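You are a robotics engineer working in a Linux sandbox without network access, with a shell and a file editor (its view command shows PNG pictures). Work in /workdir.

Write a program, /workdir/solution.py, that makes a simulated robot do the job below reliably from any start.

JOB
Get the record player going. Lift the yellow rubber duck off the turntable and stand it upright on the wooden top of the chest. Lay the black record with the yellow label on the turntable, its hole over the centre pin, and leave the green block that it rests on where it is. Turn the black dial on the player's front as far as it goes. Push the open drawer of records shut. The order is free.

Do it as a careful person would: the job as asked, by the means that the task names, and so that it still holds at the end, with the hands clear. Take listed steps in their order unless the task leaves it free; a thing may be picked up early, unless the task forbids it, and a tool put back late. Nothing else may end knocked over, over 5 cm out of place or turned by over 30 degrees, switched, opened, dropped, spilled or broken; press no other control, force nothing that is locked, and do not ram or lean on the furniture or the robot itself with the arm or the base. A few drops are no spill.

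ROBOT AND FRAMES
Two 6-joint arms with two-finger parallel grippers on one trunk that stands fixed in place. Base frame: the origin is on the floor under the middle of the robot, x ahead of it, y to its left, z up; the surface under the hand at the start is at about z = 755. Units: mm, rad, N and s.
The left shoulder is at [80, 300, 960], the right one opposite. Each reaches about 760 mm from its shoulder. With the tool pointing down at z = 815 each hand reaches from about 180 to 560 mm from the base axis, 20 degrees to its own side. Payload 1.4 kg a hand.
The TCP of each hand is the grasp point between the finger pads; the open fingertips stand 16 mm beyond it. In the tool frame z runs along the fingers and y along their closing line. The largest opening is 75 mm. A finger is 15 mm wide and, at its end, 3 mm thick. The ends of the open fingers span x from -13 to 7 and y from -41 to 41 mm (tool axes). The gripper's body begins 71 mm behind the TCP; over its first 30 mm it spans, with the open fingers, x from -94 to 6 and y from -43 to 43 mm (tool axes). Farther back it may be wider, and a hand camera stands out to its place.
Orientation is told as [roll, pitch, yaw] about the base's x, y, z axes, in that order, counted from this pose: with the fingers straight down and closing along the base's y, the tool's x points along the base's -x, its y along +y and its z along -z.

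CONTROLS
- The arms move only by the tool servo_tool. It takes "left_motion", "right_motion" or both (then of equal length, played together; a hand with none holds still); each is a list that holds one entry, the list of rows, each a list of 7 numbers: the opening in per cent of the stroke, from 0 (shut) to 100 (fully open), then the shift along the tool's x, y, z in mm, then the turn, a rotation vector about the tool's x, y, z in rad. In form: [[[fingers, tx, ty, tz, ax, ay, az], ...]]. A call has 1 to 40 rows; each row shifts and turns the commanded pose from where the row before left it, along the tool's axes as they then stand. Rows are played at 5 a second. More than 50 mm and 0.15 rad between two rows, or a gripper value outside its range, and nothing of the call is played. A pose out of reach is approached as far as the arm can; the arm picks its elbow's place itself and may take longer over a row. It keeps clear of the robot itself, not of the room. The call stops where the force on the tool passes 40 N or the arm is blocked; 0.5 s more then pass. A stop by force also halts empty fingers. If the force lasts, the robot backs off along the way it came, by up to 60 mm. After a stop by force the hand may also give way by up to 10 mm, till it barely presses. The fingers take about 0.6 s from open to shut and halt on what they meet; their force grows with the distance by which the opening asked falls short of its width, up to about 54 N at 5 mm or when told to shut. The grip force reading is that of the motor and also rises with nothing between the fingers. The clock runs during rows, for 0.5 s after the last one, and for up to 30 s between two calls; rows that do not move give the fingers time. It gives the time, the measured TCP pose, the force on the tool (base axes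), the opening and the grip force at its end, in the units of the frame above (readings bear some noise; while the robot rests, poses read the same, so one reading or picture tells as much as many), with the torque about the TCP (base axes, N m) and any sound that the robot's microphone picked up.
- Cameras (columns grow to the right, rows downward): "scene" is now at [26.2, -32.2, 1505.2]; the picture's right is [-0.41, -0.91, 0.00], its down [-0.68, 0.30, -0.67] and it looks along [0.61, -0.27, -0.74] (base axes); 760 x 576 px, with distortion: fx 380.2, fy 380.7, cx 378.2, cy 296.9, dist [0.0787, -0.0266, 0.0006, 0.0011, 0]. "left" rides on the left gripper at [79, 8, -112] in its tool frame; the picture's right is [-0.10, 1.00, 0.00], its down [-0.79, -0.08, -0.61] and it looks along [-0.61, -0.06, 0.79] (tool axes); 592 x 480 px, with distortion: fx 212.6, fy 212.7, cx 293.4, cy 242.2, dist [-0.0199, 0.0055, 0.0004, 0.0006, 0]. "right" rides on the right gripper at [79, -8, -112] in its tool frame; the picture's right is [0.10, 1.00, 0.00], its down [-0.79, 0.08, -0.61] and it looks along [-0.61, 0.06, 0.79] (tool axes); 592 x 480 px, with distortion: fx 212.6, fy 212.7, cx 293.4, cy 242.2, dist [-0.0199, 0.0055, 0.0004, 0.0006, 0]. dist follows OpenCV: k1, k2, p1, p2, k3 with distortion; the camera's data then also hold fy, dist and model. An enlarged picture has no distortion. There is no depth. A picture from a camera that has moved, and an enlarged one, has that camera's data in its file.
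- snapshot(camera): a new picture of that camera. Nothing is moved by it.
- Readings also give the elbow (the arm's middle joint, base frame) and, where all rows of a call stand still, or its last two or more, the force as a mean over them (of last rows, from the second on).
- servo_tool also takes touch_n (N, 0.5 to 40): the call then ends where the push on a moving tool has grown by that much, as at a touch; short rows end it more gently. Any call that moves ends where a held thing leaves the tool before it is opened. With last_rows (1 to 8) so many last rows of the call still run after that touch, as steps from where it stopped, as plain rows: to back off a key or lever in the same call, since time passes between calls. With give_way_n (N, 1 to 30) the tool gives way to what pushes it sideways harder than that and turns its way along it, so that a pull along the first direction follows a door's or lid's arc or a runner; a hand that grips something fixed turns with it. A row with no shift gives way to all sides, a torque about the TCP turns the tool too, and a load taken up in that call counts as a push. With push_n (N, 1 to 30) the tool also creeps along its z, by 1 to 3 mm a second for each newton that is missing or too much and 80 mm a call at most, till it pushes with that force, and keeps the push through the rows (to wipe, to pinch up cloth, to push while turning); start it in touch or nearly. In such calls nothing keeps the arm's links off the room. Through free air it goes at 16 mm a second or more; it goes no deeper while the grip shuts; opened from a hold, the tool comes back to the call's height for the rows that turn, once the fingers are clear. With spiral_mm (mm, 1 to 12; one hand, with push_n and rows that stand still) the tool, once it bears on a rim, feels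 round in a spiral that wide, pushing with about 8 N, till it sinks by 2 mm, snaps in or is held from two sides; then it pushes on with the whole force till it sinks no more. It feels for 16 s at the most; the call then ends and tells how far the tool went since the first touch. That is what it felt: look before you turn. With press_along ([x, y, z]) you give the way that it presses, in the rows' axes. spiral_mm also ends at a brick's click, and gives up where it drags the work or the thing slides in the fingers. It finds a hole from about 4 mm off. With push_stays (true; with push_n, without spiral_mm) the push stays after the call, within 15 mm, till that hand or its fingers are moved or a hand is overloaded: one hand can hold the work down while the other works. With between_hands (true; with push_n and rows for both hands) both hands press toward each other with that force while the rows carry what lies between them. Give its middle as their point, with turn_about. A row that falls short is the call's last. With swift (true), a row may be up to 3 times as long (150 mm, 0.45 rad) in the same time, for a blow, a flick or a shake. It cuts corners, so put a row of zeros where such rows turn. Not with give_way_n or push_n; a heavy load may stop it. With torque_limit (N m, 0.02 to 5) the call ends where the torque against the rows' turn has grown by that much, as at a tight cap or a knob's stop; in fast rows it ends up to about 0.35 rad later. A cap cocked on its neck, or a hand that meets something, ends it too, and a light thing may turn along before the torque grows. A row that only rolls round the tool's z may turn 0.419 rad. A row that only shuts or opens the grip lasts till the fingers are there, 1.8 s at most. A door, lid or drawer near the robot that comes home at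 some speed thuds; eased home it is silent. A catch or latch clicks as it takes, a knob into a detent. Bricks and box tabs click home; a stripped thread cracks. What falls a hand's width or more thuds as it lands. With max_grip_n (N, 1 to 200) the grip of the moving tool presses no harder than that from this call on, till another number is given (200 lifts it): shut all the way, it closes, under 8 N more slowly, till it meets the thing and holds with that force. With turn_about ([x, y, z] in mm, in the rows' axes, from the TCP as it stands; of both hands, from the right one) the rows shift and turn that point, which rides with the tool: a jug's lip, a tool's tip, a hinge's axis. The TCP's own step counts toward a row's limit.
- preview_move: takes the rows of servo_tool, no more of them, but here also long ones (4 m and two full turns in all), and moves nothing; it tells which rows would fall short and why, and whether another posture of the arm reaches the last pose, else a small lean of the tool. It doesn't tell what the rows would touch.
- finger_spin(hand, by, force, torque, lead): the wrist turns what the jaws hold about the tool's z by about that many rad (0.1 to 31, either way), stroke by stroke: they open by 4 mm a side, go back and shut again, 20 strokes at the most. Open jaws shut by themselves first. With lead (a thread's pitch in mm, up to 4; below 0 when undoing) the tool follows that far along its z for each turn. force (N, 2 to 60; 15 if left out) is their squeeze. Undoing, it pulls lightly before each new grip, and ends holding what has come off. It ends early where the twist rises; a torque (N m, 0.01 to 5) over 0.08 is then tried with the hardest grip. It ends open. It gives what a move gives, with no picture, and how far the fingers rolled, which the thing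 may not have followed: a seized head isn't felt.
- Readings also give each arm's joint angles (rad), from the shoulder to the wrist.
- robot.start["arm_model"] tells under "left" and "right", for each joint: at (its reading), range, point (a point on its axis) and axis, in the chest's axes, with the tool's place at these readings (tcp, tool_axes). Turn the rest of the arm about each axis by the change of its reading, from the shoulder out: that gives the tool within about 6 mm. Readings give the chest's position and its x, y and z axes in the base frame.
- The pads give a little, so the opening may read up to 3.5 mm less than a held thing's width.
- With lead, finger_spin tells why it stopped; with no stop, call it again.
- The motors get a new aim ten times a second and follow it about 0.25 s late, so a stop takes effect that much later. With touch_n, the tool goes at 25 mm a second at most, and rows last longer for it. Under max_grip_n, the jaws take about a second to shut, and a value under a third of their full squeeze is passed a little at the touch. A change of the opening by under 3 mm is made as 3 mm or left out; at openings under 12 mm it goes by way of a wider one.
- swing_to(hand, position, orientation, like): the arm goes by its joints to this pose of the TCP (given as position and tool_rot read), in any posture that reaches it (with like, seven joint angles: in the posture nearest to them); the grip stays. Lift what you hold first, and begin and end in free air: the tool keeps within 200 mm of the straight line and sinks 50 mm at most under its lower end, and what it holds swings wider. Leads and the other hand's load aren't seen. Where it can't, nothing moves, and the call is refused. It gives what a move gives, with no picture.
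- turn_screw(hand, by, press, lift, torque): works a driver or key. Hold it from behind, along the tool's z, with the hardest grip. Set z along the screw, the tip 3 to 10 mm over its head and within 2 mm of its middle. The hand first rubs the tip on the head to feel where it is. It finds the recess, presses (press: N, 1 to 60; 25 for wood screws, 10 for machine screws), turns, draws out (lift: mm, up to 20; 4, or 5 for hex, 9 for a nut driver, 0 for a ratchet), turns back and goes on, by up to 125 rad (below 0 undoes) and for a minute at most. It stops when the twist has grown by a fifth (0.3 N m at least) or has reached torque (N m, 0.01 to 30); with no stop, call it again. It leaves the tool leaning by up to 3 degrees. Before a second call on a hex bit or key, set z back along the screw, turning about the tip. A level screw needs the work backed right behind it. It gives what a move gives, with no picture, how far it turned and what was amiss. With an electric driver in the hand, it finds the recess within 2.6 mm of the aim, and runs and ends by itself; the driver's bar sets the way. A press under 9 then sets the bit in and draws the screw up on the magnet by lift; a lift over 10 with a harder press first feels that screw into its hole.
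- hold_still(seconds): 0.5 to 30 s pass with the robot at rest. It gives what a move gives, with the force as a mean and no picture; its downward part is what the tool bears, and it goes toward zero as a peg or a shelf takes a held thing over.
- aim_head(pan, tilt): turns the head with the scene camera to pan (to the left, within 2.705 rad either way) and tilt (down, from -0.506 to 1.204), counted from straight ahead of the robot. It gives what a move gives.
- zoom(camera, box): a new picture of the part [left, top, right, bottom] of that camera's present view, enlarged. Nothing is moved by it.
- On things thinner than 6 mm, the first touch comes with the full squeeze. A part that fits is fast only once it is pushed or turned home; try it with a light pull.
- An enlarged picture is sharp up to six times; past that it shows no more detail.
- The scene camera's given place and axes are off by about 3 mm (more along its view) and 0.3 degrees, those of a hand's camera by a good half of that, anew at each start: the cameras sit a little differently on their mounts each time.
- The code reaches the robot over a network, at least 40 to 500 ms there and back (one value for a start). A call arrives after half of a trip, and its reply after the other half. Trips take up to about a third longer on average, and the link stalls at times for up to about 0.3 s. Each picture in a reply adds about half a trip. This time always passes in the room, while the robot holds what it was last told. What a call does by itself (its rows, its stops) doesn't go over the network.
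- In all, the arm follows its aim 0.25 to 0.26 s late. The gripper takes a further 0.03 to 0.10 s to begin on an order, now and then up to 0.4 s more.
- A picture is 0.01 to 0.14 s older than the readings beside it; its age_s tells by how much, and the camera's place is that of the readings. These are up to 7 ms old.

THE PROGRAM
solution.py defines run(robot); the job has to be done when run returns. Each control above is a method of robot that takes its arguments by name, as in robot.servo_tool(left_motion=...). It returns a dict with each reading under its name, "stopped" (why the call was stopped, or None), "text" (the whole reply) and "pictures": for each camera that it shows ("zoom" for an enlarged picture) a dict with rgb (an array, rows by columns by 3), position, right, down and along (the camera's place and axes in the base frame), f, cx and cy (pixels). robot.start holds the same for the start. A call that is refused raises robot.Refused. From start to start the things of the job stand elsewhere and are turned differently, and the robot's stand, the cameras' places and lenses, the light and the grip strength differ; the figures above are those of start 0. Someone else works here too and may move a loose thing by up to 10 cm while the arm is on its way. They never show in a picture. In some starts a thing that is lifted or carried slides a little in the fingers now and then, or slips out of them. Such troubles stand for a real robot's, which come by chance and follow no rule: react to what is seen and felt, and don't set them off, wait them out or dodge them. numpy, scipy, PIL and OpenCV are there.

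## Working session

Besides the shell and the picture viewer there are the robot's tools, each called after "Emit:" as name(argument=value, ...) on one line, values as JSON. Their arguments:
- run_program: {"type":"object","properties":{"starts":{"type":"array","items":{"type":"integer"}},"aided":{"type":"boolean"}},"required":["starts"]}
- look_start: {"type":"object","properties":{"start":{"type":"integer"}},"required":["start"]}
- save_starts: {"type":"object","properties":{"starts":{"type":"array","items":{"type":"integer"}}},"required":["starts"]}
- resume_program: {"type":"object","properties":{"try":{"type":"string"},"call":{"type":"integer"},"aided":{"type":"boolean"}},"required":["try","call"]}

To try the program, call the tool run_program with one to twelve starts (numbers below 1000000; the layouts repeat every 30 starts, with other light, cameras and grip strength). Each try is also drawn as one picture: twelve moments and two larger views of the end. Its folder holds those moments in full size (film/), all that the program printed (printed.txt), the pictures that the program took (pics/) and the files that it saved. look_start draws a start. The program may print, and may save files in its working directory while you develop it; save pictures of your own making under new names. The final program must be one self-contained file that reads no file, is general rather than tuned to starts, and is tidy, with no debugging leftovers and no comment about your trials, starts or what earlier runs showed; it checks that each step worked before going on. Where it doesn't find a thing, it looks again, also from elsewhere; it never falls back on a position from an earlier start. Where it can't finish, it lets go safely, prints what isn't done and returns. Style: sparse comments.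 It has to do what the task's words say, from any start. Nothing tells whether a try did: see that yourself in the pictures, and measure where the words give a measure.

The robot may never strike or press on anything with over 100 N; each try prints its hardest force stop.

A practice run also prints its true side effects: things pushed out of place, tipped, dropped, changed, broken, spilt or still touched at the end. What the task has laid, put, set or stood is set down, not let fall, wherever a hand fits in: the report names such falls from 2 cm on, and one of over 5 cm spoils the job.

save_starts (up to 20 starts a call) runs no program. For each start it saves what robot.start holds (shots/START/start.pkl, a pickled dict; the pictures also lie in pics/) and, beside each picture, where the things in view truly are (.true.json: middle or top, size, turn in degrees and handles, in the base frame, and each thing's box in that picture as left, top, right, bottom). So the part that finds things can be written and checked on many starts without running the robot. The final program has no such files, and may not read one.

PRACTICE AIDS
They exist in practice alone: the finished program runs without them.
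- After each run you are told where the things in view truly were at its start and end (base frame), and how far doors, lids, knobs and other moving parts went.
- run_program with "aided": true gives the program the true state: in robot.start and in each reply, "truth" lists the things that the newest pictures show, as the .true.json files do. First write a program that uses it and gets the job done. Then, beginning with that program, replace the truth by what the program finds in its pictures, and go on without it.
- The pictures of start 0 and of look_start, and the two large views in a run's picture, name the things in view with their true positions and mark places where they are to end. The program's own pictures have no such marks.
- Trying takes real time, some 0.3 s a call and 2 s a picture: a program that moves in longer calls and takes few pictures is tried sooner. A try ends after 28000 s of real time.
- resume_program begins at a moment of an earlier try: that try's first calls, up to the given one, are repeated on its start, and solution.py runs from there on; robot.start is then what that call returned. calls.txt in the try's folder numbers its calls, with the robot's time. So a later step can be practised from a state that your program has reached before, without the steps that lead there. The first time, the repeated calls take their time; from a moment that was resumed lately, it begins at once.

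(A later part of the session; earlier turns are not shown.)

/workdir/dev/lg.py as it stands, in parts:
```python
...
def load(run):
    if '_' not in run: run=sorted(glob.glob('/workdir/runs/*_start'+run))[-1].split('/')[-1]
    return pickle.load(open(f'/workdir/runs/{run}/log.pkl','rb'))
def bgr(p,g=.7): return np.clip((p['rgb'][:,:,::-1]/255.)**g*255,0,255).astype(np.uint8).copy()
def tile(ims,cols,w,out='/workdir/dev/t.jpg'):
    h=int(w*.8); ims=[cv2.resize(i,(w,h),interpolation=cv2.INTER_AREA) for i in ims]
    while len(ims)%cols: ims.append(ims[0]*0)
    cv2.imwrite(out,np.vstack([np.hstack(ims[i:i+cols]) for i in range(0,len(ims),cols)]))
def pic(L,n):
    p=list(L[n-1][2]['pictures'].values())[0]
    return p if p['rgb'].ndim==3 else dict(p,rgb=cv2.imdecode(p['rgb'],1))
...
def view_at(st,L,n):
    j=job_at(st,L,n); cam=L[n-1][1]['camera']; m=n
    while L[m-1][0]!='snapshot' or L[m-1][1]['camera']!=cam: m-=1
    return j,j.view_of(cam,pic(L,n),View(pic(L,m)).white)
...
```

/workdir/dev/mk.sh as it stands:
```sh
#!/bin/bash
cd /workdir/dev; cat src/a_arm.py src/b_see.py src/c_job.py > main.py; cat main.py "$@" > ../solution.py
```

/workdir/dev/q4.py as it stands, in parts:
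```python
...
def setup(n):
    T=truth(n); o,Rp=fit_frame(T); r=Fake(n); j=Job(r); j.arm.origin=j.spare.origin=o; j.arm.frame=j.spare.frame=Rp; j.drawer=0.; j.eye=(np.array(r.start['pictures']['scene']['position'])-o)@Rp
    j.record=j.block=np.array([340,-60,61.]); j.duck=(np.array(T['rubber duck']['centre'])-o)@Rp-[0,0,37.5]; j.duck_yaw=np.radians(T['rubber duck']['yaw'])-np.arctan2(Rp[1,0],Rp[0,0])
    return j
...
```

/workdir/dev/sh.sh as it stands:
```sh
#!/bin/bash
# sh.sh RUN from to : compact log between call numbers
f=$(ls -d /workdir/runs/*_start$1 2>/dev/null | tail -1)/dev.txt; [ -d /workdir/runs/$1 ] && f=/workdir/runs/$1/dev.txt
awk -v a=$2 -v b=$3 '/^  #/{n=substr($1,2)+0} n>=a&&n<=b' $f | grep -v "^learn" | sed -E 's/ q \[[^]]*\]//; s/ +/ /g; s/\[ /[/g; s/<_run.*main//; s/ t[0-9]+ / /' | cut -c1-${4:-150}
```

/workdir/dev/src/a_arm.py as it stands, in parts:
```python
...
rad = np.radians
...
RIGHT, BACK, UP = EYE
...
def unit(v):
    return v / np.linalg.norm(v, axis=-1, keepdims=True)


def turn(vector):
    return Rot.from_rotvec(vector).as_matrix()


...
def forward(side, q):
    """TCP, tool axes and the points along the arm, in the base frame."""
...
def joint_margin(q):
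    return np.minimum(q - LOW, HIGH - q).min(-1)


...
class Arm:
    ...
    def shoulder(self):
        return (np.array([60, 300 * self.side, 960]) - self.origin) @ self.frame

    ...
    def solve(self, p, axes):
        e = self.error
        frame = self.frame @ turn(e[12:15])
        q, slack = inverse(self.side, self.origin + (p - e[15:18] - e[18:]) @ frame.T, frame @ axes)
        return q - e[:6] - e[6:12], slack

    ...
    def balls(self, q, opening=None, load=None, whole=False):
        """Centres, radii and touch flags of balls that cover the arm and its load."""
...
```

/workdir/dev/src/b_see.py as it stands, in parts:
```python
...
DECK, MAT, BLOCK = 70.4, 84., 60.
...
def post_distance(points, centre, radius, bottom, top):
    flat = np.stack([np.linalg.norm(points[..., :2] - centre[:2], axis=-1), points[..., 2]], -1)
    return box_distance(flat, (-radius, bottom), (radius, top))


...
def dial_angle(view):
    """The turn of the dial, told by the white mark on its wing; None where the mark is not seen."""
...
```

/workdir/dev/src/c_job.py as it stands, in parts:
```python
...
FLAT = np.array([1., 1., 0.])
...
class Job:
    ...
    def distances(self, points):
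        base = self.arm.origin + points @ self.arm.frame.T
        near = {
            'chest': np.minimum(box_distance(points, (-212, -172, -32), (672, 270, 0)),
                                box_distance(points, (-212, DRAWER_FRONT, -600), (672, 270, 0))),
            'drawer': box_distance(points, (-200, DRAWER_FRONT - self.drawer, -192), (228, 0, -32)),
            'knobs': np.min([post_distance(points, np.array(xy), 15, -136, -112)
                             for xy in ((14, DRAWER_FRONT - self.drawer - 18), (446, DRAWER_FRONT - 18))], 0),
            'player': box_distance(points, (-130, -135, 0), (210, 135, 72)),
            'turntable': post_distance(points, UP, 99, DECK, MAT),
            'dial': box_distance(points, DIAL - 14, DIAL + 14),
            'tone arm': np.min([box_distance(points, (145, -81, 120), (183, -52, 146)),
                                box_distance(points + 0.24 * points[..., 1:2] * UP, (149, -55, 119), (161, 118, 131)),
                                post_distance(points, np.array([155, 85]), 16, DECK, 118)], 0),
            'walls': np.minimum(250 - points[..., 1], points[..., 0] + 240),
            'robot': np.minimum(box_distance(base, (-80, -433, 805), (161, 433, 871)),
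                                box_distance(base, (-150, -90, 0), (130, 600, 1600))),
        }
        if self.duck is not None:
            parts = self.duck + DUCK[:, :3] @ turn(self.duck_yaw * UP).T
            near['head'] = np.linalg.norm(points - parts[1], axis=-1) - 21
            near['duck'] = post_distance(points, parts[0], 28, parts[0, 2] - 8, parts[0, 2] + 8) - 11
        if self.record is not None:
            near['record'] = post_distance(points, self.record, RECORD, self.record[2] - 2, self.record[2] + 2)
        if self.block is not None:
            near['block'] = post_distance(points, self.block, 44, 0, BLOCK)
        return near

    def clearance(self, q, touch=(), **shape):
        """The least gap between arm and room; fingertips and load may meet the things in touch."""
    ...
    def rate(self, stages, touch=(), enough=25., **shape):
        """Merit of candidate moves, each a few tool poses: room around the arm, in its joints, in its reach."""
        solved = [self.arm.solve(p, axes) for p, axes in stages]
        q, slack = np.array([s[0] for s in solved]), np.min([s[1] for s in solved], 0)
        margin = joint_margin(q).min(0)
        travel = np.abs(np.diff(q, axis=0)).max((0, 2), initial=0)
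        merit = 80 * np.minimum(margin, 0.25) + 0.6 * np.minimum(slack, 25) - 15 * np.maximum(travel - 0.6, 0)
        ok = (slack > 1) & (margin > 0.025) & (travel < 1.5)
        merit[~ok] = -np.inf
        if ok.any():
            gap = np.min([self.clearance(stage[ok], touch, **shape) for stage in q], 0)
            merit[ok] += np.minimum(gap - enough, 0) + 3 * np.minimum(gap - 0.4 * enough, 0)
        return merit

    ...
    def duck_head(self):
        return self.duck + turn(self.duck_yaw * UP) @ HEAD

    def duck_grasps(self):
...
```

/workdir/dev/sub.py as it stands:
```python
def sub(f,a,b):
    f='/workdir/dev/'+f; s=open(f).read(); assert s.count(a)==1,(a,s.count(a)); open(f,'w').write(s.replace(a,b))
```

```bash
cd /workdir/dev; ./sh.sh 31 140 183 170
```

```text
 #140 settle<line<turn_dial 1 p [147.1 -171.2 45.1] F [0 0 -1] T [9 2 -1] w 45.5 0 
 #141 settle<line<turn_dial 1 p [145. -174.4 45.7] F [5 2 1] T [1 4 -1] w 45.5 0 
 #142 settle<line<turn_dial 1 p [147.1 -172.2 42.6] F [-4 -2 -2] T [-8 -6 3] w 45.5 0 
 #143 settle<line<turn_dial 1 p [146. -172.3 47.4] F [3 1 1] T [-8 -3 0] w 45.5 0 
 #144 line<turn_dial 8 p [147.7 -153.3 39.2] F [-4 -3 -3] T [6 -2 -6] w 45.5 0 
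 #145 settle<line<turn_dial 1 p [146.4 -152.4 43.1] F [-10 -5 -5] T [1 -8 -7] w 45.5 0 
 #146 urge<turn_dial 2 p [144.3 -152.5 42.9] F [-11 -7 -5] T [4 -6 -15] w 45.5 0 
 #147 grip<turn_dial 1 p [146.9 -152.6 41.7] F [3 -2 0] T [2 -2 -17] w 25.8 22 
 #148 turn_dial 11 p [147.4 -153.2 41. ] F [-5 -4 0] T [-19 -9 -8] w 25.8 23 
 #149 turn_dial 10 p [147.7 -153.2 40.5] F [1 -4 2] T [-11 -6 -4] w 25.8 22 
 #150 turn_dial 10 p [147.5 -153.2 40.3] F [3 -3 4] T [3 -15 -6] w 25.8 22 
 #151 turn_dial 10 p [146.6 -153. 40.2] F [1 -2 5] T [-35 -43 -20] w 25.5 22 ['heard: click']
 #152 grip<turn_dial 3 p [147. -152.9 40.8] F [-2 -2 -1] T [1 -4 -2] w 44.4 0 
 #153 line<turn_dial 5 p [148.6 -189.6 39.6] F [4 2 4] T [0 -1 5] w 44.4 0 
 #154 snapshot right sight_player<sight_dial<turn_d TRUE record [0 0 85] y128 TRUE dial 60
fit_player 73/74 [0. -0. 0.1] [-1.2 -0.7 1.2] strain 0 
 #155 zoom right sight_dial<turn_dial TRUE record [0 -1 85] y68 t0
dial_angle 55.5 
 #156 park<survey 28 p [282.5 87.2 321. ] F [-5 5 1] T [8 0 1] w 44.4 0 
 #157 snapshot scene scan<survey TRUE record [0 -1 85] y4 t0
 #158 zoom scene scan<survey TRUE record [0 -1 85] y-37 t0
fit_player 299/334 [0. -0. 0.] [-0. 0. -0.] strain 0 
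find_label 0.90 [-20.5 20.6 62. ] n [0.7 -1.2] 
 #159 zoom scene scan<survey TRUE record [0 0 85] y120 t0
find_label 0.96 [1.7 -0.9 87.2] n [-0.3 0.2] 
find_duck 0.83 [345.3 129.4 0.7] 83 
 #160 zoom scene scan<survey TRUE record [0 -1 85] y-29 t0
fit_duck 0.91 [344.8 131.1 1.2] 79 
survey duck [344.8 131.1 1.2] 79 record [-0.1 0.9 85. ] n [-0.1 0.1] drawer 0.0 [2.1s]
best the dial 27
 #161 grip<turn_dial 1 p [281. 86.1 322. ] F [0 0 0] T [-1 -1 0] w 44.4 0 
 #162 go<turn_dial 27 p [149.2 -199.7 38.8] F [2 1 4] T [-7 1 5] w 44.4 0 
go [147.1 -199.7 41.4] az 109 pitch 13 yz 55.5 
 #163 snapshot right sight_player<turn_dial TRUE record [0 0 85] y133 t0
fit_player 54/54 [-0. -0.1 0. ] [0.1 0.6 -2.1] strain 0 
best the dial 27
 #164 line<turn_dial 2 p [147.7 -180.4 39.9] F [-1 -1 3] T [-1 -5 -7] w 44.4 0 
 #165 snapshot right sight_player<sight_dial<turn_d TRUE record [0 -1 85] y28 t0
fit_player 48/50 [0. -0. -0.1] [0.3 1.6 -0.2] strain 1 
 #166 zoom right sight_dial<turn_dial TRUE record [0 -1 85] y-29 t0
dial_angle 57.0 
 #167 line<turn_dial 2 p [147.4 -172.5 41. ] F [0 -1 1] T [3 -6 -4] w 44.4 0 
 #168 line<turn_dial 4 p [147.9 -154.7 38.3] F [3 -3 4] T [2 -4 -13] w 44.4 0 
 #169 settle<line<turn_dial 2 p [147.2 -154.3 38.8] F [2 -2 0] T [0 1 -4] w 44.4 0 
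 #170 settle<line<turn_dial 1 p [147.1 -154.3 38.5] F [3 -3 0] T [-4 2 -12] w 44.4 1 
 #171 settle<line<turn_dial 1 p [147. -153.4 39.7] F [-2 -2 -4] T [-8 -9 -9] w 44.4 1 
 #172 settle<line<turn_dial 1 p [146.6 -154.2 39.3] F [2 -2 0] T [-6 -8 0] w 44.4 0 
 #173 urge<turn_dial 1 p [147.3 -153.4 38.7] F [1 -4 -1] T [-7 -7 -18] w 44.7 1 
 #174 grip<turn_dial 1 p [145.2 -152.7 40.9] F [2 -4 0] T [-13 14 -6] w 25.8 22 
 #175 turn_dial 5 p [145. -153.5 40.3] F [-1 -3 3] T [11 -23 -7] w 26.1 23 
 #176 turn_dial 5 p [143.9 -154.1 41.1] F [-1 -4 2] T [9 -35 -8] w 25.8 22 
 #177 turn_dial 5 p [144.2 -154.3 40.3] F [-1 -3 2] T [19 -14 -9] w 25.5 21 
 #178 turn_dial 5 p [144.1 -153.9 40.4] F [2 -3 3] T [15 -37 -9] w 25.8 22 
 #179 grip<turn_dial 3 p [143.5 -153.8 42.7] F [1 -3 5] T [-4 -8 -12] w 43.8 0 
 #180 line<turn_dial 5 p [148.2 -190.3 37. ] F [-1 1 -4] T [-1 6 9] w 43.8 0 
 #181 snapshot right sight_player<sight_dial<turn_d TRUE record [-1 -1 85] y-70 t0
fit_player 38/38 [-0. 0. 0.1] [-1. -0.4 -0.3] strain 0 
 #182 zoom right sight_dial<turn_dial TRUE record [0 0 85] y-121 t0
dial_angle 64.0 
 #183 park<survey 28 p [282.1 86.7 322.9] F [-1 1 0] T [6 9 -5] w 43.8 0 
```

```bash
cd /workdir/dev; cat > r3.py <<'E'
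from lg import *
import os
for run in sorted(os.listdir('/workdir/runs')):
    if not os.path.exists(f'/workdir/runs/{run}/log.pkl') or run<sys.argv[1]: continue
    st,L=load(run); now=0; s=''
    for n,l in enumerate(L,1):
        for t in l[2].get('truth',[]):
            if t['name']=='record player dial': now=t['now']
        if 'dial' not in l[3]: continue
        if l[0]=='servo_tool' and l[3].startswith('turn_dial'): s+=' %.0f%s'%(now,'!' if 'click' in l[2]['text'] else '')
        elif l[0]=='servo_tool' and 'click' in l[2]['text']: s+=' (click %s %.0f)'%(l[3][:8],now)
        if l[0]=='servo_tool' and l[3].startswith('grip') and l[1].get('max_grip_n'): s+=' | w%.0f'%l[2]['right_width']
        if l[0]=='zoom':
            j,v=view_at(st,L,n); a=dial_angle(v); s+=' [#%d %s/%.0f]'%(n,a and round(d(a)),now)
    print(run,s)
E
python r3.py 011
```

```text
011_start18 Traceback (most recent call last):
  File "/workdir/dev/r3.py", line 14, in <module>
    j,v=view_at(st,L,n); a=dial_angle(v); s+=' [#%d %s/%.0f]'%(n,a and round(d(a)),now)
        ~~~~~~~^^^^^^^^
  File "/workdir/dev/lg.py", line 27, in view_at
    return j,j.view_of(cam,pic(L,n),View(pic(L,m)).white)
             ~~~~~~~~~^^^^^^^^^^^^^^^^^^^^^^^^^^^^^^^^^^^
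  File "<string>", line 727, in view_of
  File "<string>", line 165, in pose
ValueError: operands could not be broadcast together with shapes (3,) (0,) 
```

```bash
cd /workdir/dev; python r3.py 012
```

```text
012_start30  [#142 -2/0] | w26 19 38 57 60! [#154 60/60]
012_start31  [#138 0/0] | w26 20 39 57 60! [#155 56/60] [#166 57/60] | w26 60 60 60 60 [#182 64/60]
012_start32  [#108 0/0] | w26 19 38 57 60! [#128 60/60]
012_start33  [#140 4/0] | w26 20 38 56 60! [#158 53/60] [#171 59/60]
012_start34  [#97 -2/0] | w26 19 38 57 60! [#110 59/60]
012_start35  [#102 0/0] | w26 20 38 57 60! [#117 60/60]
012_start40  [#137 0.0/0] | w26 19 38 58 60! [#150 59/60]
012_start41  [#92 None/0] | w25 9 19 30 40 [#110 None/40] [#122 None/40] | w25 50 60! 60 60 [#142 None/60] [#155 None/60] | w26 60 60 60 60 [#172 None/60]
012_start45  [#97 0.0/0] | w26 17 35 54 60! [#112 58/60]
012_start48  [#99 1/0] | w26 12 30 48 60! [#114 60/60]
```

```bash
cd /workdir/dev; cat > r4.py <<'E'
from lg import *
ims=[]
for run,n in (('31',155),('31',182),('33',158),('41',92),('41',142),('41',172),('32',128),('45',112)):
    st,L=load(run); ims.append(bgr(pic(L,n),.55))
tile(ims,4,400)
E
python r4.py
```

```text
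(no output)
```

View /workdir/dev/t.jpg

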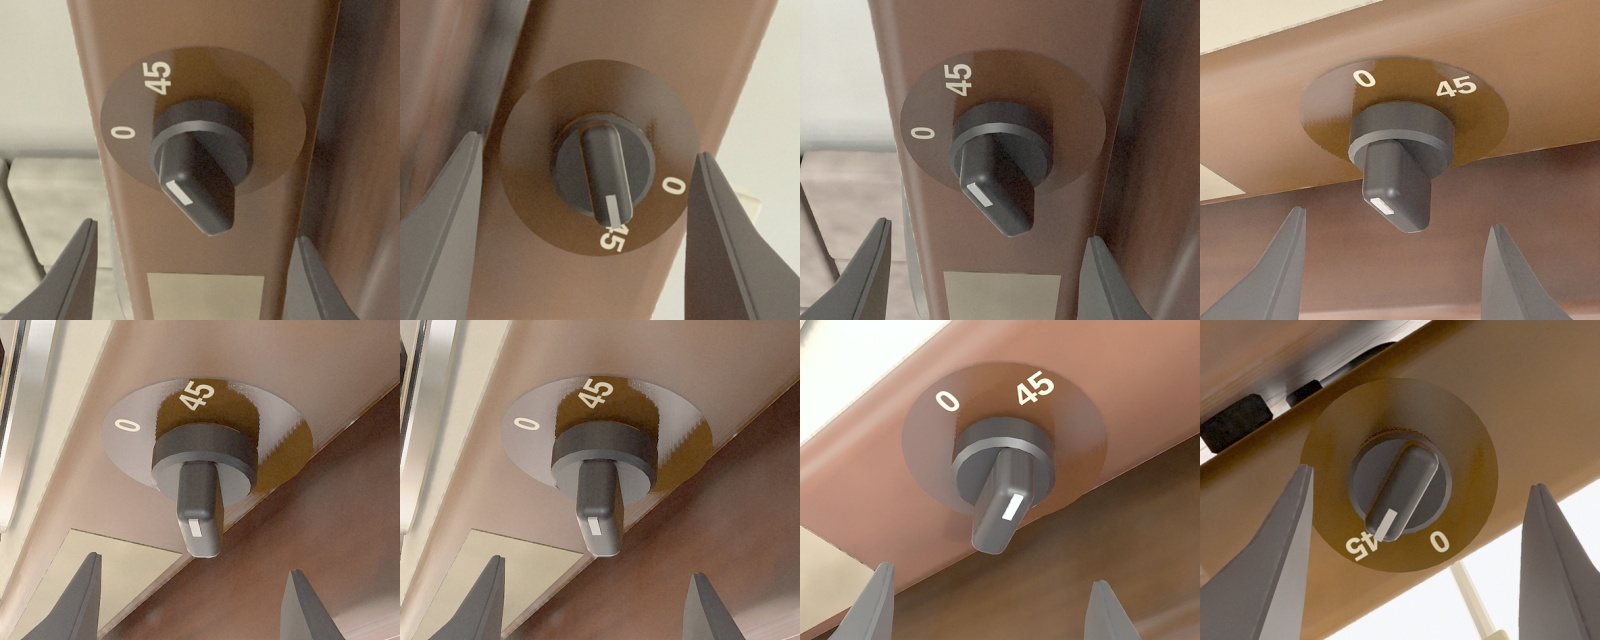

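```bash
cd /workdir/dev; grep -n "Hitch" ../runs/012_start40/dev.txt; grep -n -B12 -A6 "Hitch" ../runs/012_start40/dev.txt | grep -v learn | sed -E 's/ +/ /g; s/\[ /[/g' | cut -c1-260
```

```text
66:Hitch: the right arm was short of its pose.
147:Hitch: the record is not where it was.
54-best the drawer 43
55- #32 t70 grip<shut_drawer 1 p [404.2 -90.2 172.1] F [1 -4 -1] T [-5 4 5] w 0.0 0 q [1 29 191 0 159 0] 
56- #33 t79 go<shut_drawer 39 p [71.2 -218.1 -81. ] F [3 0 1] T [2 -5 6] w 0.0 0 q [109 116 190 -68 238 -88] 
57-go [70. -221.5 -81.4] az 90 pitch 33 yz -57.5 
58- #34 t80 line<shut_drawer 5 p [73. -189.2 -81.8] F [2 -6 5] T [8 4 -5] w 0.0 0 q [103 119 182 -66 234 -94] 
59- #35 t82 urge<shut_drawer 5 p [71.9 -187. -85.1] F [2 -8 4] T [6 0 -14] w 0.0 0 q [103 120 180 -64 234 -95] 
60- #36 t84 urge<shut_drawer 4 p [71.8 -179.7 -85.4] F [-1 -5 1] T [4 1 -11] w 0.0 0 q [101 120 178 -63 232 -96] 
61- #37 t85 urge<shut_drawer 4 p [71.6 -178.2 -85.2] F [3 -8 5] T [5 6 -11] w 0.0 0 q [101 120 177 -61 232 -97] 
62- #38 t86 urge<shut_drawer 4 p [72.2 -178. -86.2] F [3 -11 6] T [2 1 -11] w 0.0 0 q [101 121 176 -59 232 -97] 
63- #39 t88 urge<shut_drawer 4 p [72.3 -177. -86.4] F [2 -13 8] T [-1 -1 -14] w 0.0 0 q [101 121 175 -57 231 -97] 
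64- #40 t90 line<shut_drawer 5 p [76.6 -225.2 -85.7] F [0 0 -2] T [-7 -9 6] w 0.0 0 q [110 116 191 -66 238 -86] ["right hand out of reach, approached as far as the arm can: row 5 (row 5: the arm would meet the robot's body; short by 9.0 mm and 0.017 rad)"]
65-anchor [0. 2. 3. -7. -2. 0.] 
66:Hitch: the right arm was short of its pose.
67- #42 t92 back_off<recover 6 p [78.7 -225.5 -43. ] F [-3 1 -3] T [-1 9 2] w 0.0 0 q [110 100 200 -59 238 -87] 
68-route [4.9s]
69- #43 t106 park<survey 40 p [321.1 -24.5 242.3] F [-1 -1 -2] T [9 0 9] w 0.0 0 q [15 33 184 -31 151 -4] 
70- #44 t108 park<survey 5 p [404.9 -87.5 169. ] F [0 6 0] T [-1 -3 4] w 0.0 0 q [0 30 190 -1 157 0] 
71- #45 snapshot scene scan<survey TRUE drawer -0
72- #46 zoom scene scan<survey 
--
136- #77 zoom right sight_record<pick_record<lay_r 
137-find_label 0.93 [337.3 -56.2 63.7] n [-0.5 -0.2] 
138-best the record 22
139- #78 t166 grip<pick_record<lay_record 1 p [434.9 -128.4 117.2] F [0 -2 0] T [-1 -3 -5] w 42.0 0 q [-46 90 198 -111 30 140] 
140- #79 t168 line<pick_record<lay_record 3 p [436.7 -119.8 82. ] F [-1 -4 3] T [-4 0 -6] w 38.9 0 q [-45 105 188 -119 29 141] 
141- #80 snapshot right sight_player<sight_record<pick 
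142-fit_player 21/32 [-0. 0. -0.] [-0.2 0.1 -1. ] strain 0 
143-fit_player 25/33 [-0.6 0.4 -0.1] [-0.5 -0.5 -0.9] strain 0 
144- #81 zoom right sight_record<pick_record<lay_r 
145-find_label 0.24 [363.3 -47.4 63.9] n [0.9 1. ] 
146-find_label 0.40 [292.4 -84.2 70.2] n [1.1 -0.2] 
147:Hitch: the record is not where it was.
148- #82 t170 back_off<recover 5 p [462.3 -149.6 100.3] F [1 2 -3] T [-1 1 -2] w 38.9 0 q [-54 95 195 -106 20 132] 
149- #83 t175 park<survey 20 p [633.3 -170. 175.4] F [3 4 -1] T [6 5 1] w 38.9 0 q [-50 30 189 0 157 0] 
150- #84 snapshot scene scan<survey 
151- #85 zoom scene scan<survey 
152-fit_player 313/334 [0. 0. -0.] [0. 0. 0.] strain 0 
153-find_label 0.94 [339.6 -58.6 61.6] n [-0.2 -0.1] 
```

```bash
cd /workdir/dev; ./sh.sh 40 72 77; ./sh.sh 40 86 106;  python lg.py 40 4 400 76 77 80 81
```

```text
 #72 zoom scene scan<survey 
find_label 0.98 [339.9 -60.1 62.2] n [0. -0.1] 
find_duck 0.82 [496.8 60. 0.5] -30 
 #73 zoom scene scan<survey 
fit_duck 0.90 [497.5 61.4 1. ] 300 
survey duck [497.5 61.4 1. ] 300 record [339.9 -60.1 62.2] n [0. -0.1] drawer 0.0 [1.7s]
best the record 34
plan_record side 90 bias 15 az 131 pitch 4 yz 86.5 [4.7s]
 #74 grip<pick_record<lay_record 1 p [507.7 -157.4 199.8] F [2 3 0] T [6 -2 1] w 75.0 0 
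 #75 go<pick_record<lay_record 23 p [436.6 -127. 113.4] F [2 2 1] T [-4 5 -2] w 75.0 0 
go [438.5 -126.6 114. ] az 131 pitch 4 yz 86.5 
 #76 snapshot right sight_player<sight_record<pick 
fit_player 65/84 [-0.3 -0.1 -0.1] [-0.1 -1.3 -5.9] strain 3 
 #77 zoom right sight_record<pick_record<lay_r 
find_label 0.93 [337.3 -56.2 63.7] n [-0.5 -0.2] 
best the record 22
 #86 zoom scene scan<survey 
find_label 0.98 [339.9 -60.1 62.1] n [0. -0.] 
find_duck 0.81 [496.7 60.2 0.5] -31 
 #87 zoom scene scan<survey 
fit_duck 0.90 [497.6 61.4 0.9] -60 
survey duck [497.6 61.4 0.9] -60 record [339.9 -60.1 62.1] n [0. -0.] drawer 0.0 [1.8s]
best the record 39
plan_record side 90 bias 15 az 131 pitch 4 yz 86.5 [4.9s]
 #88 grip<pick_record<lay_record 1 p [632.7 -170.9 172.3] F [1 0 -3] T [9 -1 -6] w 75.0 0 
 #89 go<pick_record<lay_record 20 p [437.2 -127.4 110. ] F [1 2 1] T [-1 1 -8] w 75.0 0 
go [438.5 -126.5 113.9] az 131 pitch 4 yz 86.5 
 #90 snapshot right sight_player<sight_record<pick 
fit_player 60/81 [-0.2 -0. -0. ] [-0.5 -1. -3.3] strain 1 
 #91 zoom right sight_record<pick_record<lay_r 
find_label 0.90 [337.2 -55.9 63.8] n [-0.4 -0.1] 
best the record 22
 #92 grip<pick_record<lay_record 1 p [437. -127.5 111.7] F [0 -1 -1] T [4 -3 1] w 39.4 0 
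 #93 line<pick_record<lay_record 3 p [436.2 -120.6 80.5] F [-1 -4 3] T [-6 2 -2] w 39.4 0 
 #94 snapshot right sight_player<sight_record<pick 
fit_player 16/17 [-0.1 0. -0. ] [-0.1 0.1 -0.6] strain 0 
 #95 zoom right sight_record<pick_record<lay_r 
find_label 0.79 [337.6 -57.6 64. ] n [-0.4 -0. ] 
 #96 line<pick_record<lay_record 2 p [438.9 -121.9 69.2] F [-3 -4 5] T [-6 6 1] w 39.4 0 
 #97 line<pick_record<lay_record 6 p [399.3 -96.5 68.5] F [-1 -2 2] T [0 0 5] w 39.4 0 
 #98 grip<pick_record<lay_record 6 p [399.5 -95.1 69.3] F [-1 -3 2] T [-4 1 3] w 1.0 56 
 #99 line<pick_record<lay_record 4 p [400.6 -97.8 94.7] F [1 2 -6] T [6 -5 -6] w 1.0 56 
 #100 line<pick_record<lay_record 4 p [398.9 -97.3 134.6] F [1 3 -5] T [7 -4 0] w 1.0 57 
best the turntable 14
best the turntable 31
 #101 go<show_record<place_record<la 25 p [15. -73.5 154.9] F [1 0 1] T [-4 -2 6] w 1.0 56 
 #102 settle<go<show_record<place_re 2 p [15.9 -73.1 155.3] F [-2 3 -3] T [-7 -4 8] w 1.0 56 
 #103 settle<go<show_record<place_re 1 p [11. -70.9 162.4] F [1 0 1] T [-10 1 -9] w 1.0 56 
go [14.1 -70.7 162.4] az 86 pitch 10 yz 80.0 
 #104 snapshot right sight_player<sight_hold<place_ TRUE record [-1 0 146] y44 t10
fit_player 127/187 [0.1 0.5 -0.1] [-1.8 -0.7 4.8] strain 2 
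fit_player 135/188 [0.1 0.6 -0.4] [-2.8 -0.1 5. ] strain 1 
 #105 snapshot scene sight_hold<place_record<lay_re 
 #106 zoom scene sight_hold<place_record<lay_re 
fit_label 0.96 [-0.9 1.4 145.7] n [0.3 9.9] 
sight_hold [18.2 0.3 71.6] 
best the turntable 14
```

View /workdir/dev/t.jpg

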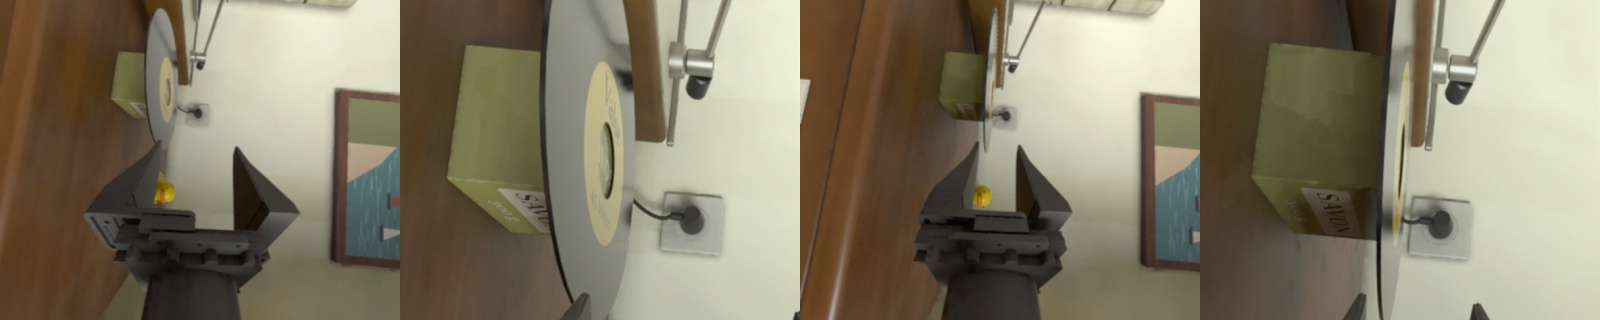

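```bash
cd /workdir/dev; cat > r5.py <<'E'
from lg import *
import os
for run in sorted(os.listdir('/workdir/runs')):
    if not os.path.exists(f'/workdir/runs/{run}/log.pkl') or run<sys.argv[1]: continue
    try: st,L=load(run)
    except Exception: continue
    s=''
    for name,lo,hi in (('rubber duck',30,55),('valse record',.5,3)):
        rel=[]
        for n,l in enumerate(L,1):
            o=l[2]
            if 'right_width' not in o or not lo<o['right_width']<hi or o['right_grasp_force']<8: continue
            p,A,_=forward(-1,np.array(o['right_joint angles'])[[0,1,3,4,5,6]])
            for t in o.get('truth',[]):
                if t['name']==name and 'centre' in t and np.linalg.norm(t['centre']-p)<120: rel.append(np.r_[(t['centre']-p)@A,o['right_width']])
        if rel: rel=np.array(rel); s+=' %s %d %s'%(name[-4:],len(rel),np.ptp(rel,axis=0).round())
    if s: print(run,s)
E
python r5.py 006
```

```text
010_start21  duck 8 [3. 8. 4. 0.] cord 14 [ 6. 20.  5.  0.]
010_start7  duck 5 [ 9. 13.  7.  0.] cord 17 [ 6. 22. 19.  0.]
011_start21  duck 9 [3. 8. 2. 0.] cord 17 [25. 19. 14.  0.]
011_start7  duck 9 [16.  5. 10.  0.] cord 11 [ 9. 17.  8.  0.]
011_start9  duck 13 [ 7.  8. 15.  0.] cord 13 [13.  4.  6.  0.]
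012_start30  duck 9 [ 4.  3. 10.  0.] cord 15 [16.  5.  4.  0.]
012_start31  duck 9 [4. 3. 3. 0.] cord 11 [7. 7. 9. 0.]
012_start32  duck 9 [5. 3. 4. 0.] cord 14 [16. 17.  7.  0.]
012_start33  duck 10 [6. 7. 5. 0.] cord 14 [ 5. 11. 12.  0.]
012_start34  duck 7 [3. 3. 2. 0.] cord 12 [4. 3. 2. 0.]
012_start35  duck 8 [3. 4. 3. 0.] cord 16 [12.  8.  5.  0.]
012_start40  duck 8 [ 4. 13.  6.  0.] cord 18 [ 4. 12. 13.  0.]
012_start41  duck 8 [6. 4. 1. 0.] cord 9 [ 3. 10.  3.  0.]
012_start45  duck 7 [2. 1. 4. 0.] cord 13 [7. 8. 5. 0.]
012_start48  duck 5 [ 3. 20.  4.  0.] cord 11 [25. 23.  7.  0.]
```

```bash
cd /workdir/dev; cp -r src src_v3; cat > ed1.py <<'E'
from sub import sub
f='src/c_job.py'
sub(f,"""                                post_distance(points, np.array([155, 85]), 16, DECK, 118)], 0),""","""                                post_distance(points, np.array([155, 85]), 16, DECK, 118)], 0) - 5,""")
sub(f,"""            gap = np.min([self.clearance(stage[ok], touch, **shape) for stage in q], 0)
            merit[ok] += np.minimum(gap - enough, 0) + 3 * np.minimum(gap - 0.4 * enough, 0)""",
"""            gap = np.min([self.clearance(at[ok], touch, **shape) for at in (*q, *(q[1:] + q[:-1]) / 2)], 0)
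            merit[ok] += np.minimum(gap - enough, 0) + 3 * np.minimum(gap - 0.4 * enough, 0)""")
E
python ed1.py; ./mk.sh hook.py; cat > q6.py <<'E'
from q4 import *
def gaps(j,q,touch,**shape):
    C,R,T=j.arm.balls(q,**shape)
    return {k:int((dd-R+1000*(T&(k in touch))).min()) for k,dd in j.distances(C).items() if (dd-R+1000*(T&(k in touch))).min()<25}
def show(j):
    axes,m=j.duck_grasps(); i=m.argmax(); A=axes[i]; h=j.duck_head()
    q,sl=j.arm.solve(np.array([h-50*A[:,2],h-25*A[:,2],h]),A)
    return '%.0f pitch %.0f roll %.0f beak %.2f slack %.0f marg %.2f %s'%(m[i],d(np.arcsin(-A[2,2])),d(np.arcsin(A[2,1])),abs(A[:,1]@turn(j.duck_yaw*UP)[:,0]),sl.min(),joint_margin(q).min(),gaps(j,q,('head','duck'),opening=75))
if __name__=='__main__':
  for n in ss:
    j=setup(n); s=show(j); print(n,j.duck[:2].round(),s)
    if float(s.split()[0])<15:
        duck,yaw=j.duck,j.duck_yaw; out=[]
        for a in rad(np.arange(-180,180,30)):
            j.duck,j.duck_yaw=turn(a*UP)@duck,yaw+a; out.append(j.duck_grasps()[1].max())
        print('    ',np.clip(out,-99,99).round())
E
python q6.py
```

```text
0 [37. 24.] -58 pitch 14 roll 40 beak 0.71 slack 1 marg 0.36 {'player': 15, 'turntable': 19, 'tone arm': 1, 'duck': 8}
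     [-99. -26. -15. -11. -15. -40. -58. -99. -99. -99. -99. -99.]
1 [47.  7.] -7 pitch 29 roll 21 beak 0.02 slack 1 marg 0.36 {'tone arm': 12, 'duck': 18}
     [-52.  -3.   8.   1.  -3.   2.  -7. -12. -68. -99. -99. -99.]
2 [-30. -18.] 33 pitch 50 roll 0 beak 0.71 slack 87 marg 0.97 {}
3 [ 40. -20.] -8 pitch 14 roll 17 beak 0.73 slack 13 marg 0.66 {'player': 14, 'tone arm': 9, 'duck': 21}
     [-99. -99. -99. -99. -42. -14.  -8.  -5. -10. -50. -99. -99.]
4 [ 20. -46.] 17 pitch 29 roll -5 beak 0.60 slack 16 marg 0.70 {'tone arm': 22}
5 [-2. 57.] 28 pitch 38 roll 0 beak 0.74 slack 26 marg 0.84 {}
6 [ -9. -41.] 5 pitch 14 roll 23 beak 0.73 slack 25 marg 0.83 {'duck': 18}
     [-17. -99. -99. -99. -99. -36.   5.  20.  19.  12.  10. -13.]
7 [ 37. -10.] 12 pitch 29 roll 0 beak 0.34 slack 18 marg 0.74 {'tone arm': 15}
     [-99. -99. -80.  -8.  -1.  12.  12.   7.  -8. -14. -43. -99.]
8 [45. -7.] 7 pitch 20 roll 17 beak 0.63 slack 17 marg 0.63 {'tone arm': 21}
     [-88. -20.  -9.  11.  20.   8.   7.  10.   1.  -1.  -8. -47.]
9 [-54.  13.] -inf pitch 8 roll -41 beak 0.19 slack -106 marg 0.21 {'player': 10, 'turntable': 10}
     [ 21.  16.   5.  -9. -48. -99. -99. -99. -26.  15.  15.  20.]
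10 [  4. -38.] 24 pitch 38 roll 9 beak 0.76 slack 27 marg 0.86 {}
11 [45. 15.] 13 pitch 38 roll -23 beak 0.40 slack 22 marg 0.79 {'tone arm': 19, 'duck': 18}
     [14. 19. 12. 17. 20. 16. 13.  9.  2.  3.  5.  7.]
12 [15. 36.] -13 pitch 20 roll 39 beak 0.71 slack 5 marg 0.48 {'turntable': 19, 'tone arm': 15, 'duck': 24}
     [ -9.   8.  22.  16.   9.  -4. -13. -70. -99. -99. -99. -67.]
13 [-37.   1.] -6 pitch 17 roll 40 beak 0.59 slack 7 marg 0.54 {'player': 23, 'turntable': 20}
     [  4. -11.  -4.  -2.  -7.  -8.  -6.  -1.   5.  11.  13.  10.]
14 [-6. 45.] 17 pitch 26 roll 21 beak 0.29 slack 27 marg 0.85 {}
15 [-37.  -4.] 32 pitch 50 roll 0 beak 0.74 slack 50 marg 0.76 {}
16 [47. 21.] 10 pitch 32 roll 20 beak 0.14 slack 17 marg 0.72 {'tone arm': 18, 'duck': 22}
     [  9.  23.  26.  24.  21.  13.  10.   0. -25. -65. -45. -12.]
17 [ 21. -27.] -47 pitch 14 roll 17 beak 0.59 slack 1 marg 0.34 {'player': 3, 'tone arm': 2, 'duck': 5}
     [-99. -99. -99. -99. -99. -89. -47. -40. -54. -69. -73. -99.]
18 [-7. 42.] 32 pitch 50 roll 0 beak 0.74 slack 84 marg 0.86 {}
20 [ 36. -42.] 23 pitch 29 roll -0 beak 0.66 slack 24 marg 0.82 {'tone arm': 23}
21 [-20. -30.] 35 pitch 50 roll 0 beak 0.38 slack 55 marg 0.99 {}
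22 [54. 14.] 3 pitch 26 roll 5 beak 0.51 slack 22 marg 0.79 {'tone arm': 8}
     [-99. -99. -11.  13.   5.   4.   3.  -3. -17. -73. -99. -99.]
23 [38.  8.] 17 pitch 29 roll 0 beak 0.67 slack 17 marg 0.72 {'tone arm': 21}
24 [ -8. -48.] 25 pitch 29 roll 0 beak 0.66 slack 25 marg 0.83 {}
25 [45. 21.] 18 pitch 29 roll -0 beak 0.40 slack 24 marg 0.82 {'tone arm': 18}
26 [-15. -41.] 13 pitch 29 roll 26 beak 0.73 slack 25 marg 0.83 {'duck': 21}
     [ 12.   1. -15. -41. -12.  11.  13.  27.  30.  30.  25.  17.]
27 [-37. -10.] 35 pitch 50 roll -0 beak 0.05 slack 27 marg 0.86 {}
28 [26. 24.] -8 pitch 20 roll 17 beak 0.11 slack 4 marg 0.46 {'player': 17, 'turntable': 18, 'tone arm': 13, 'duck': 16}
     [  5.  14.  15.   0.  -2.  -4.  -8. -60. -99. -99. -99. -11.]
29 [ 20. -42.] 35 pitch 50 roll 0 beak 0.75 slack 136 marg 1.20 {}
```

```bash
cd /workdir/dev; cat > q7.py <<'E'
from q6 import *
for n in (0,1,3,13,17):
    j=setup(n); print(n,'sh',j.arm.shoulder.round(),j.spare.shoulder.round(),'duck',j.duck.round(),'yaw',round(d(j.duck_yaw)),'head dist',np.linalg.norm((j.duck_head()-j.arm.shoulder)[:2]).round(),np.linalg.norm((j.duck_head()-j.spare.shoulder)[:2]).round())
    for short in (0,4,8):
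        h0=Job.duck_head(j); u=unit((h0-j.arm.shoulder)*FLAT); j.duck_head=lambda:h0-short*u
        print('   ',short,show(j))
E
python q7.py; ls ../runs | tr '\n' ' '
```

```text
0 sh [ 644. -420.  205.] [ 181. -801.  205.] duck [37. 24. 84.] yaw 219 head dist 757.0 830.0
    0 -58 pitch 14 roll 40 beak 0.71 slack 1 marg 0.36 {'player': 15, 'turntable': 19, 'tone arm': 1, 'duck': 8}
    4 -55 pitch 11 roll 35 beak 0.77 slack 4 marg 0.44 {'player': 4, 'turntable': 19, 'tone arm': 1, 'duck': 13}
    8 -51 pitch 11 roll 35 beak 0.74 slack 3 marg 0.40 {'player': 4, 'turntable': 19, 'tone arm': 2, 'duck': 18}
1 sh [ 671. -314.  208.] [ 242. -734.  208.] duck [47.  7. 85.] yaw 121 head dist 715.0 781.0
    0 -7 pitch 29 roll 21 beak 0.02 slack 1 marg 0.36 {'tone arm': 12, 'duck': 18}
    4 -6 pitch 29 roll 21 beak 0.02 slack 5 marg 0.50 {'tone arm': 10, 'duck': 20}
    8 -3 pitch 17 roll 11 beak 0.72 slack 29 marg 0.87 {'player': 9, 'tone arm': 9}
3 sh [ 691. -319.  201.] [ 248. -724.  201.] duck [ 40. -20.  84.] yaw 246 head dist 716.0 722.0
    0 -8 pitch 14 roll 17 beak 0.73 slack 13 marg 0.66 {'player': 14, 'tone arm': 9, 'duck': 21}
    4 -9 pitch 17 roll 17 beak 0.67 slack 3 marg 0.43 {'tone arm': 12}
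    8 -9 pitch 11 roll 12 beak 0.73 slack 15 marg 0.64 {'player': 11, 'tone arm': 8}
13 sh [ 630. -374.  204.] [ 184. -775.  204.] duck [-37.   1.  85.] yaw -2 head dist 751.0 802.0
    0 -6 pitch 17 roll 40 beak 0.59 slack 7 marg 0.54 {'player': 23, 'turntable': 20}
    4 -3 pitch 17 roll 40 beak 0.59 slack 11 marg 0.62 {'player': 23, 'turntable': 20}
    8 -0 pitch 20 roll 34 beak 0.64 slack 7 marg 0.53 {'turntable': 23}
17 sh [ 677. -378.  203.] [ 220. -767.  203.] duck [ 21. -27.  85.] yaw 186 head dist 757.0 770.0
    0 -47 pitch 14 roll 17 beak 0.59 slack 1 marg 0.34 {'player': 3, 'tone arm': 2, 'duck': 5}
    4 -35 pitch 14 roll -12 beak 0.62 slack 1 marg 0.35 {'player': 5, 'tone arm': 5}
    8 -24 pitch 17 roll 0 beak 0.62 slack 2 marg 0.37 {'player': 8, 'tone arm': 6, 'duck': 21}
003_start10 004_start5 005_start5 006_start1 006_start2 007_start21 007_start7 008_start7 009_start10 009_start21 009_start3 009_start7 010_start10 010_start21 010_start7 011_start18 011_start21 011_start7 011_start9 012_start30 012_start31 012_start32 012_start33 012_start34 012_start35 012_start40 012_start41 012_start45 012_start48 
```

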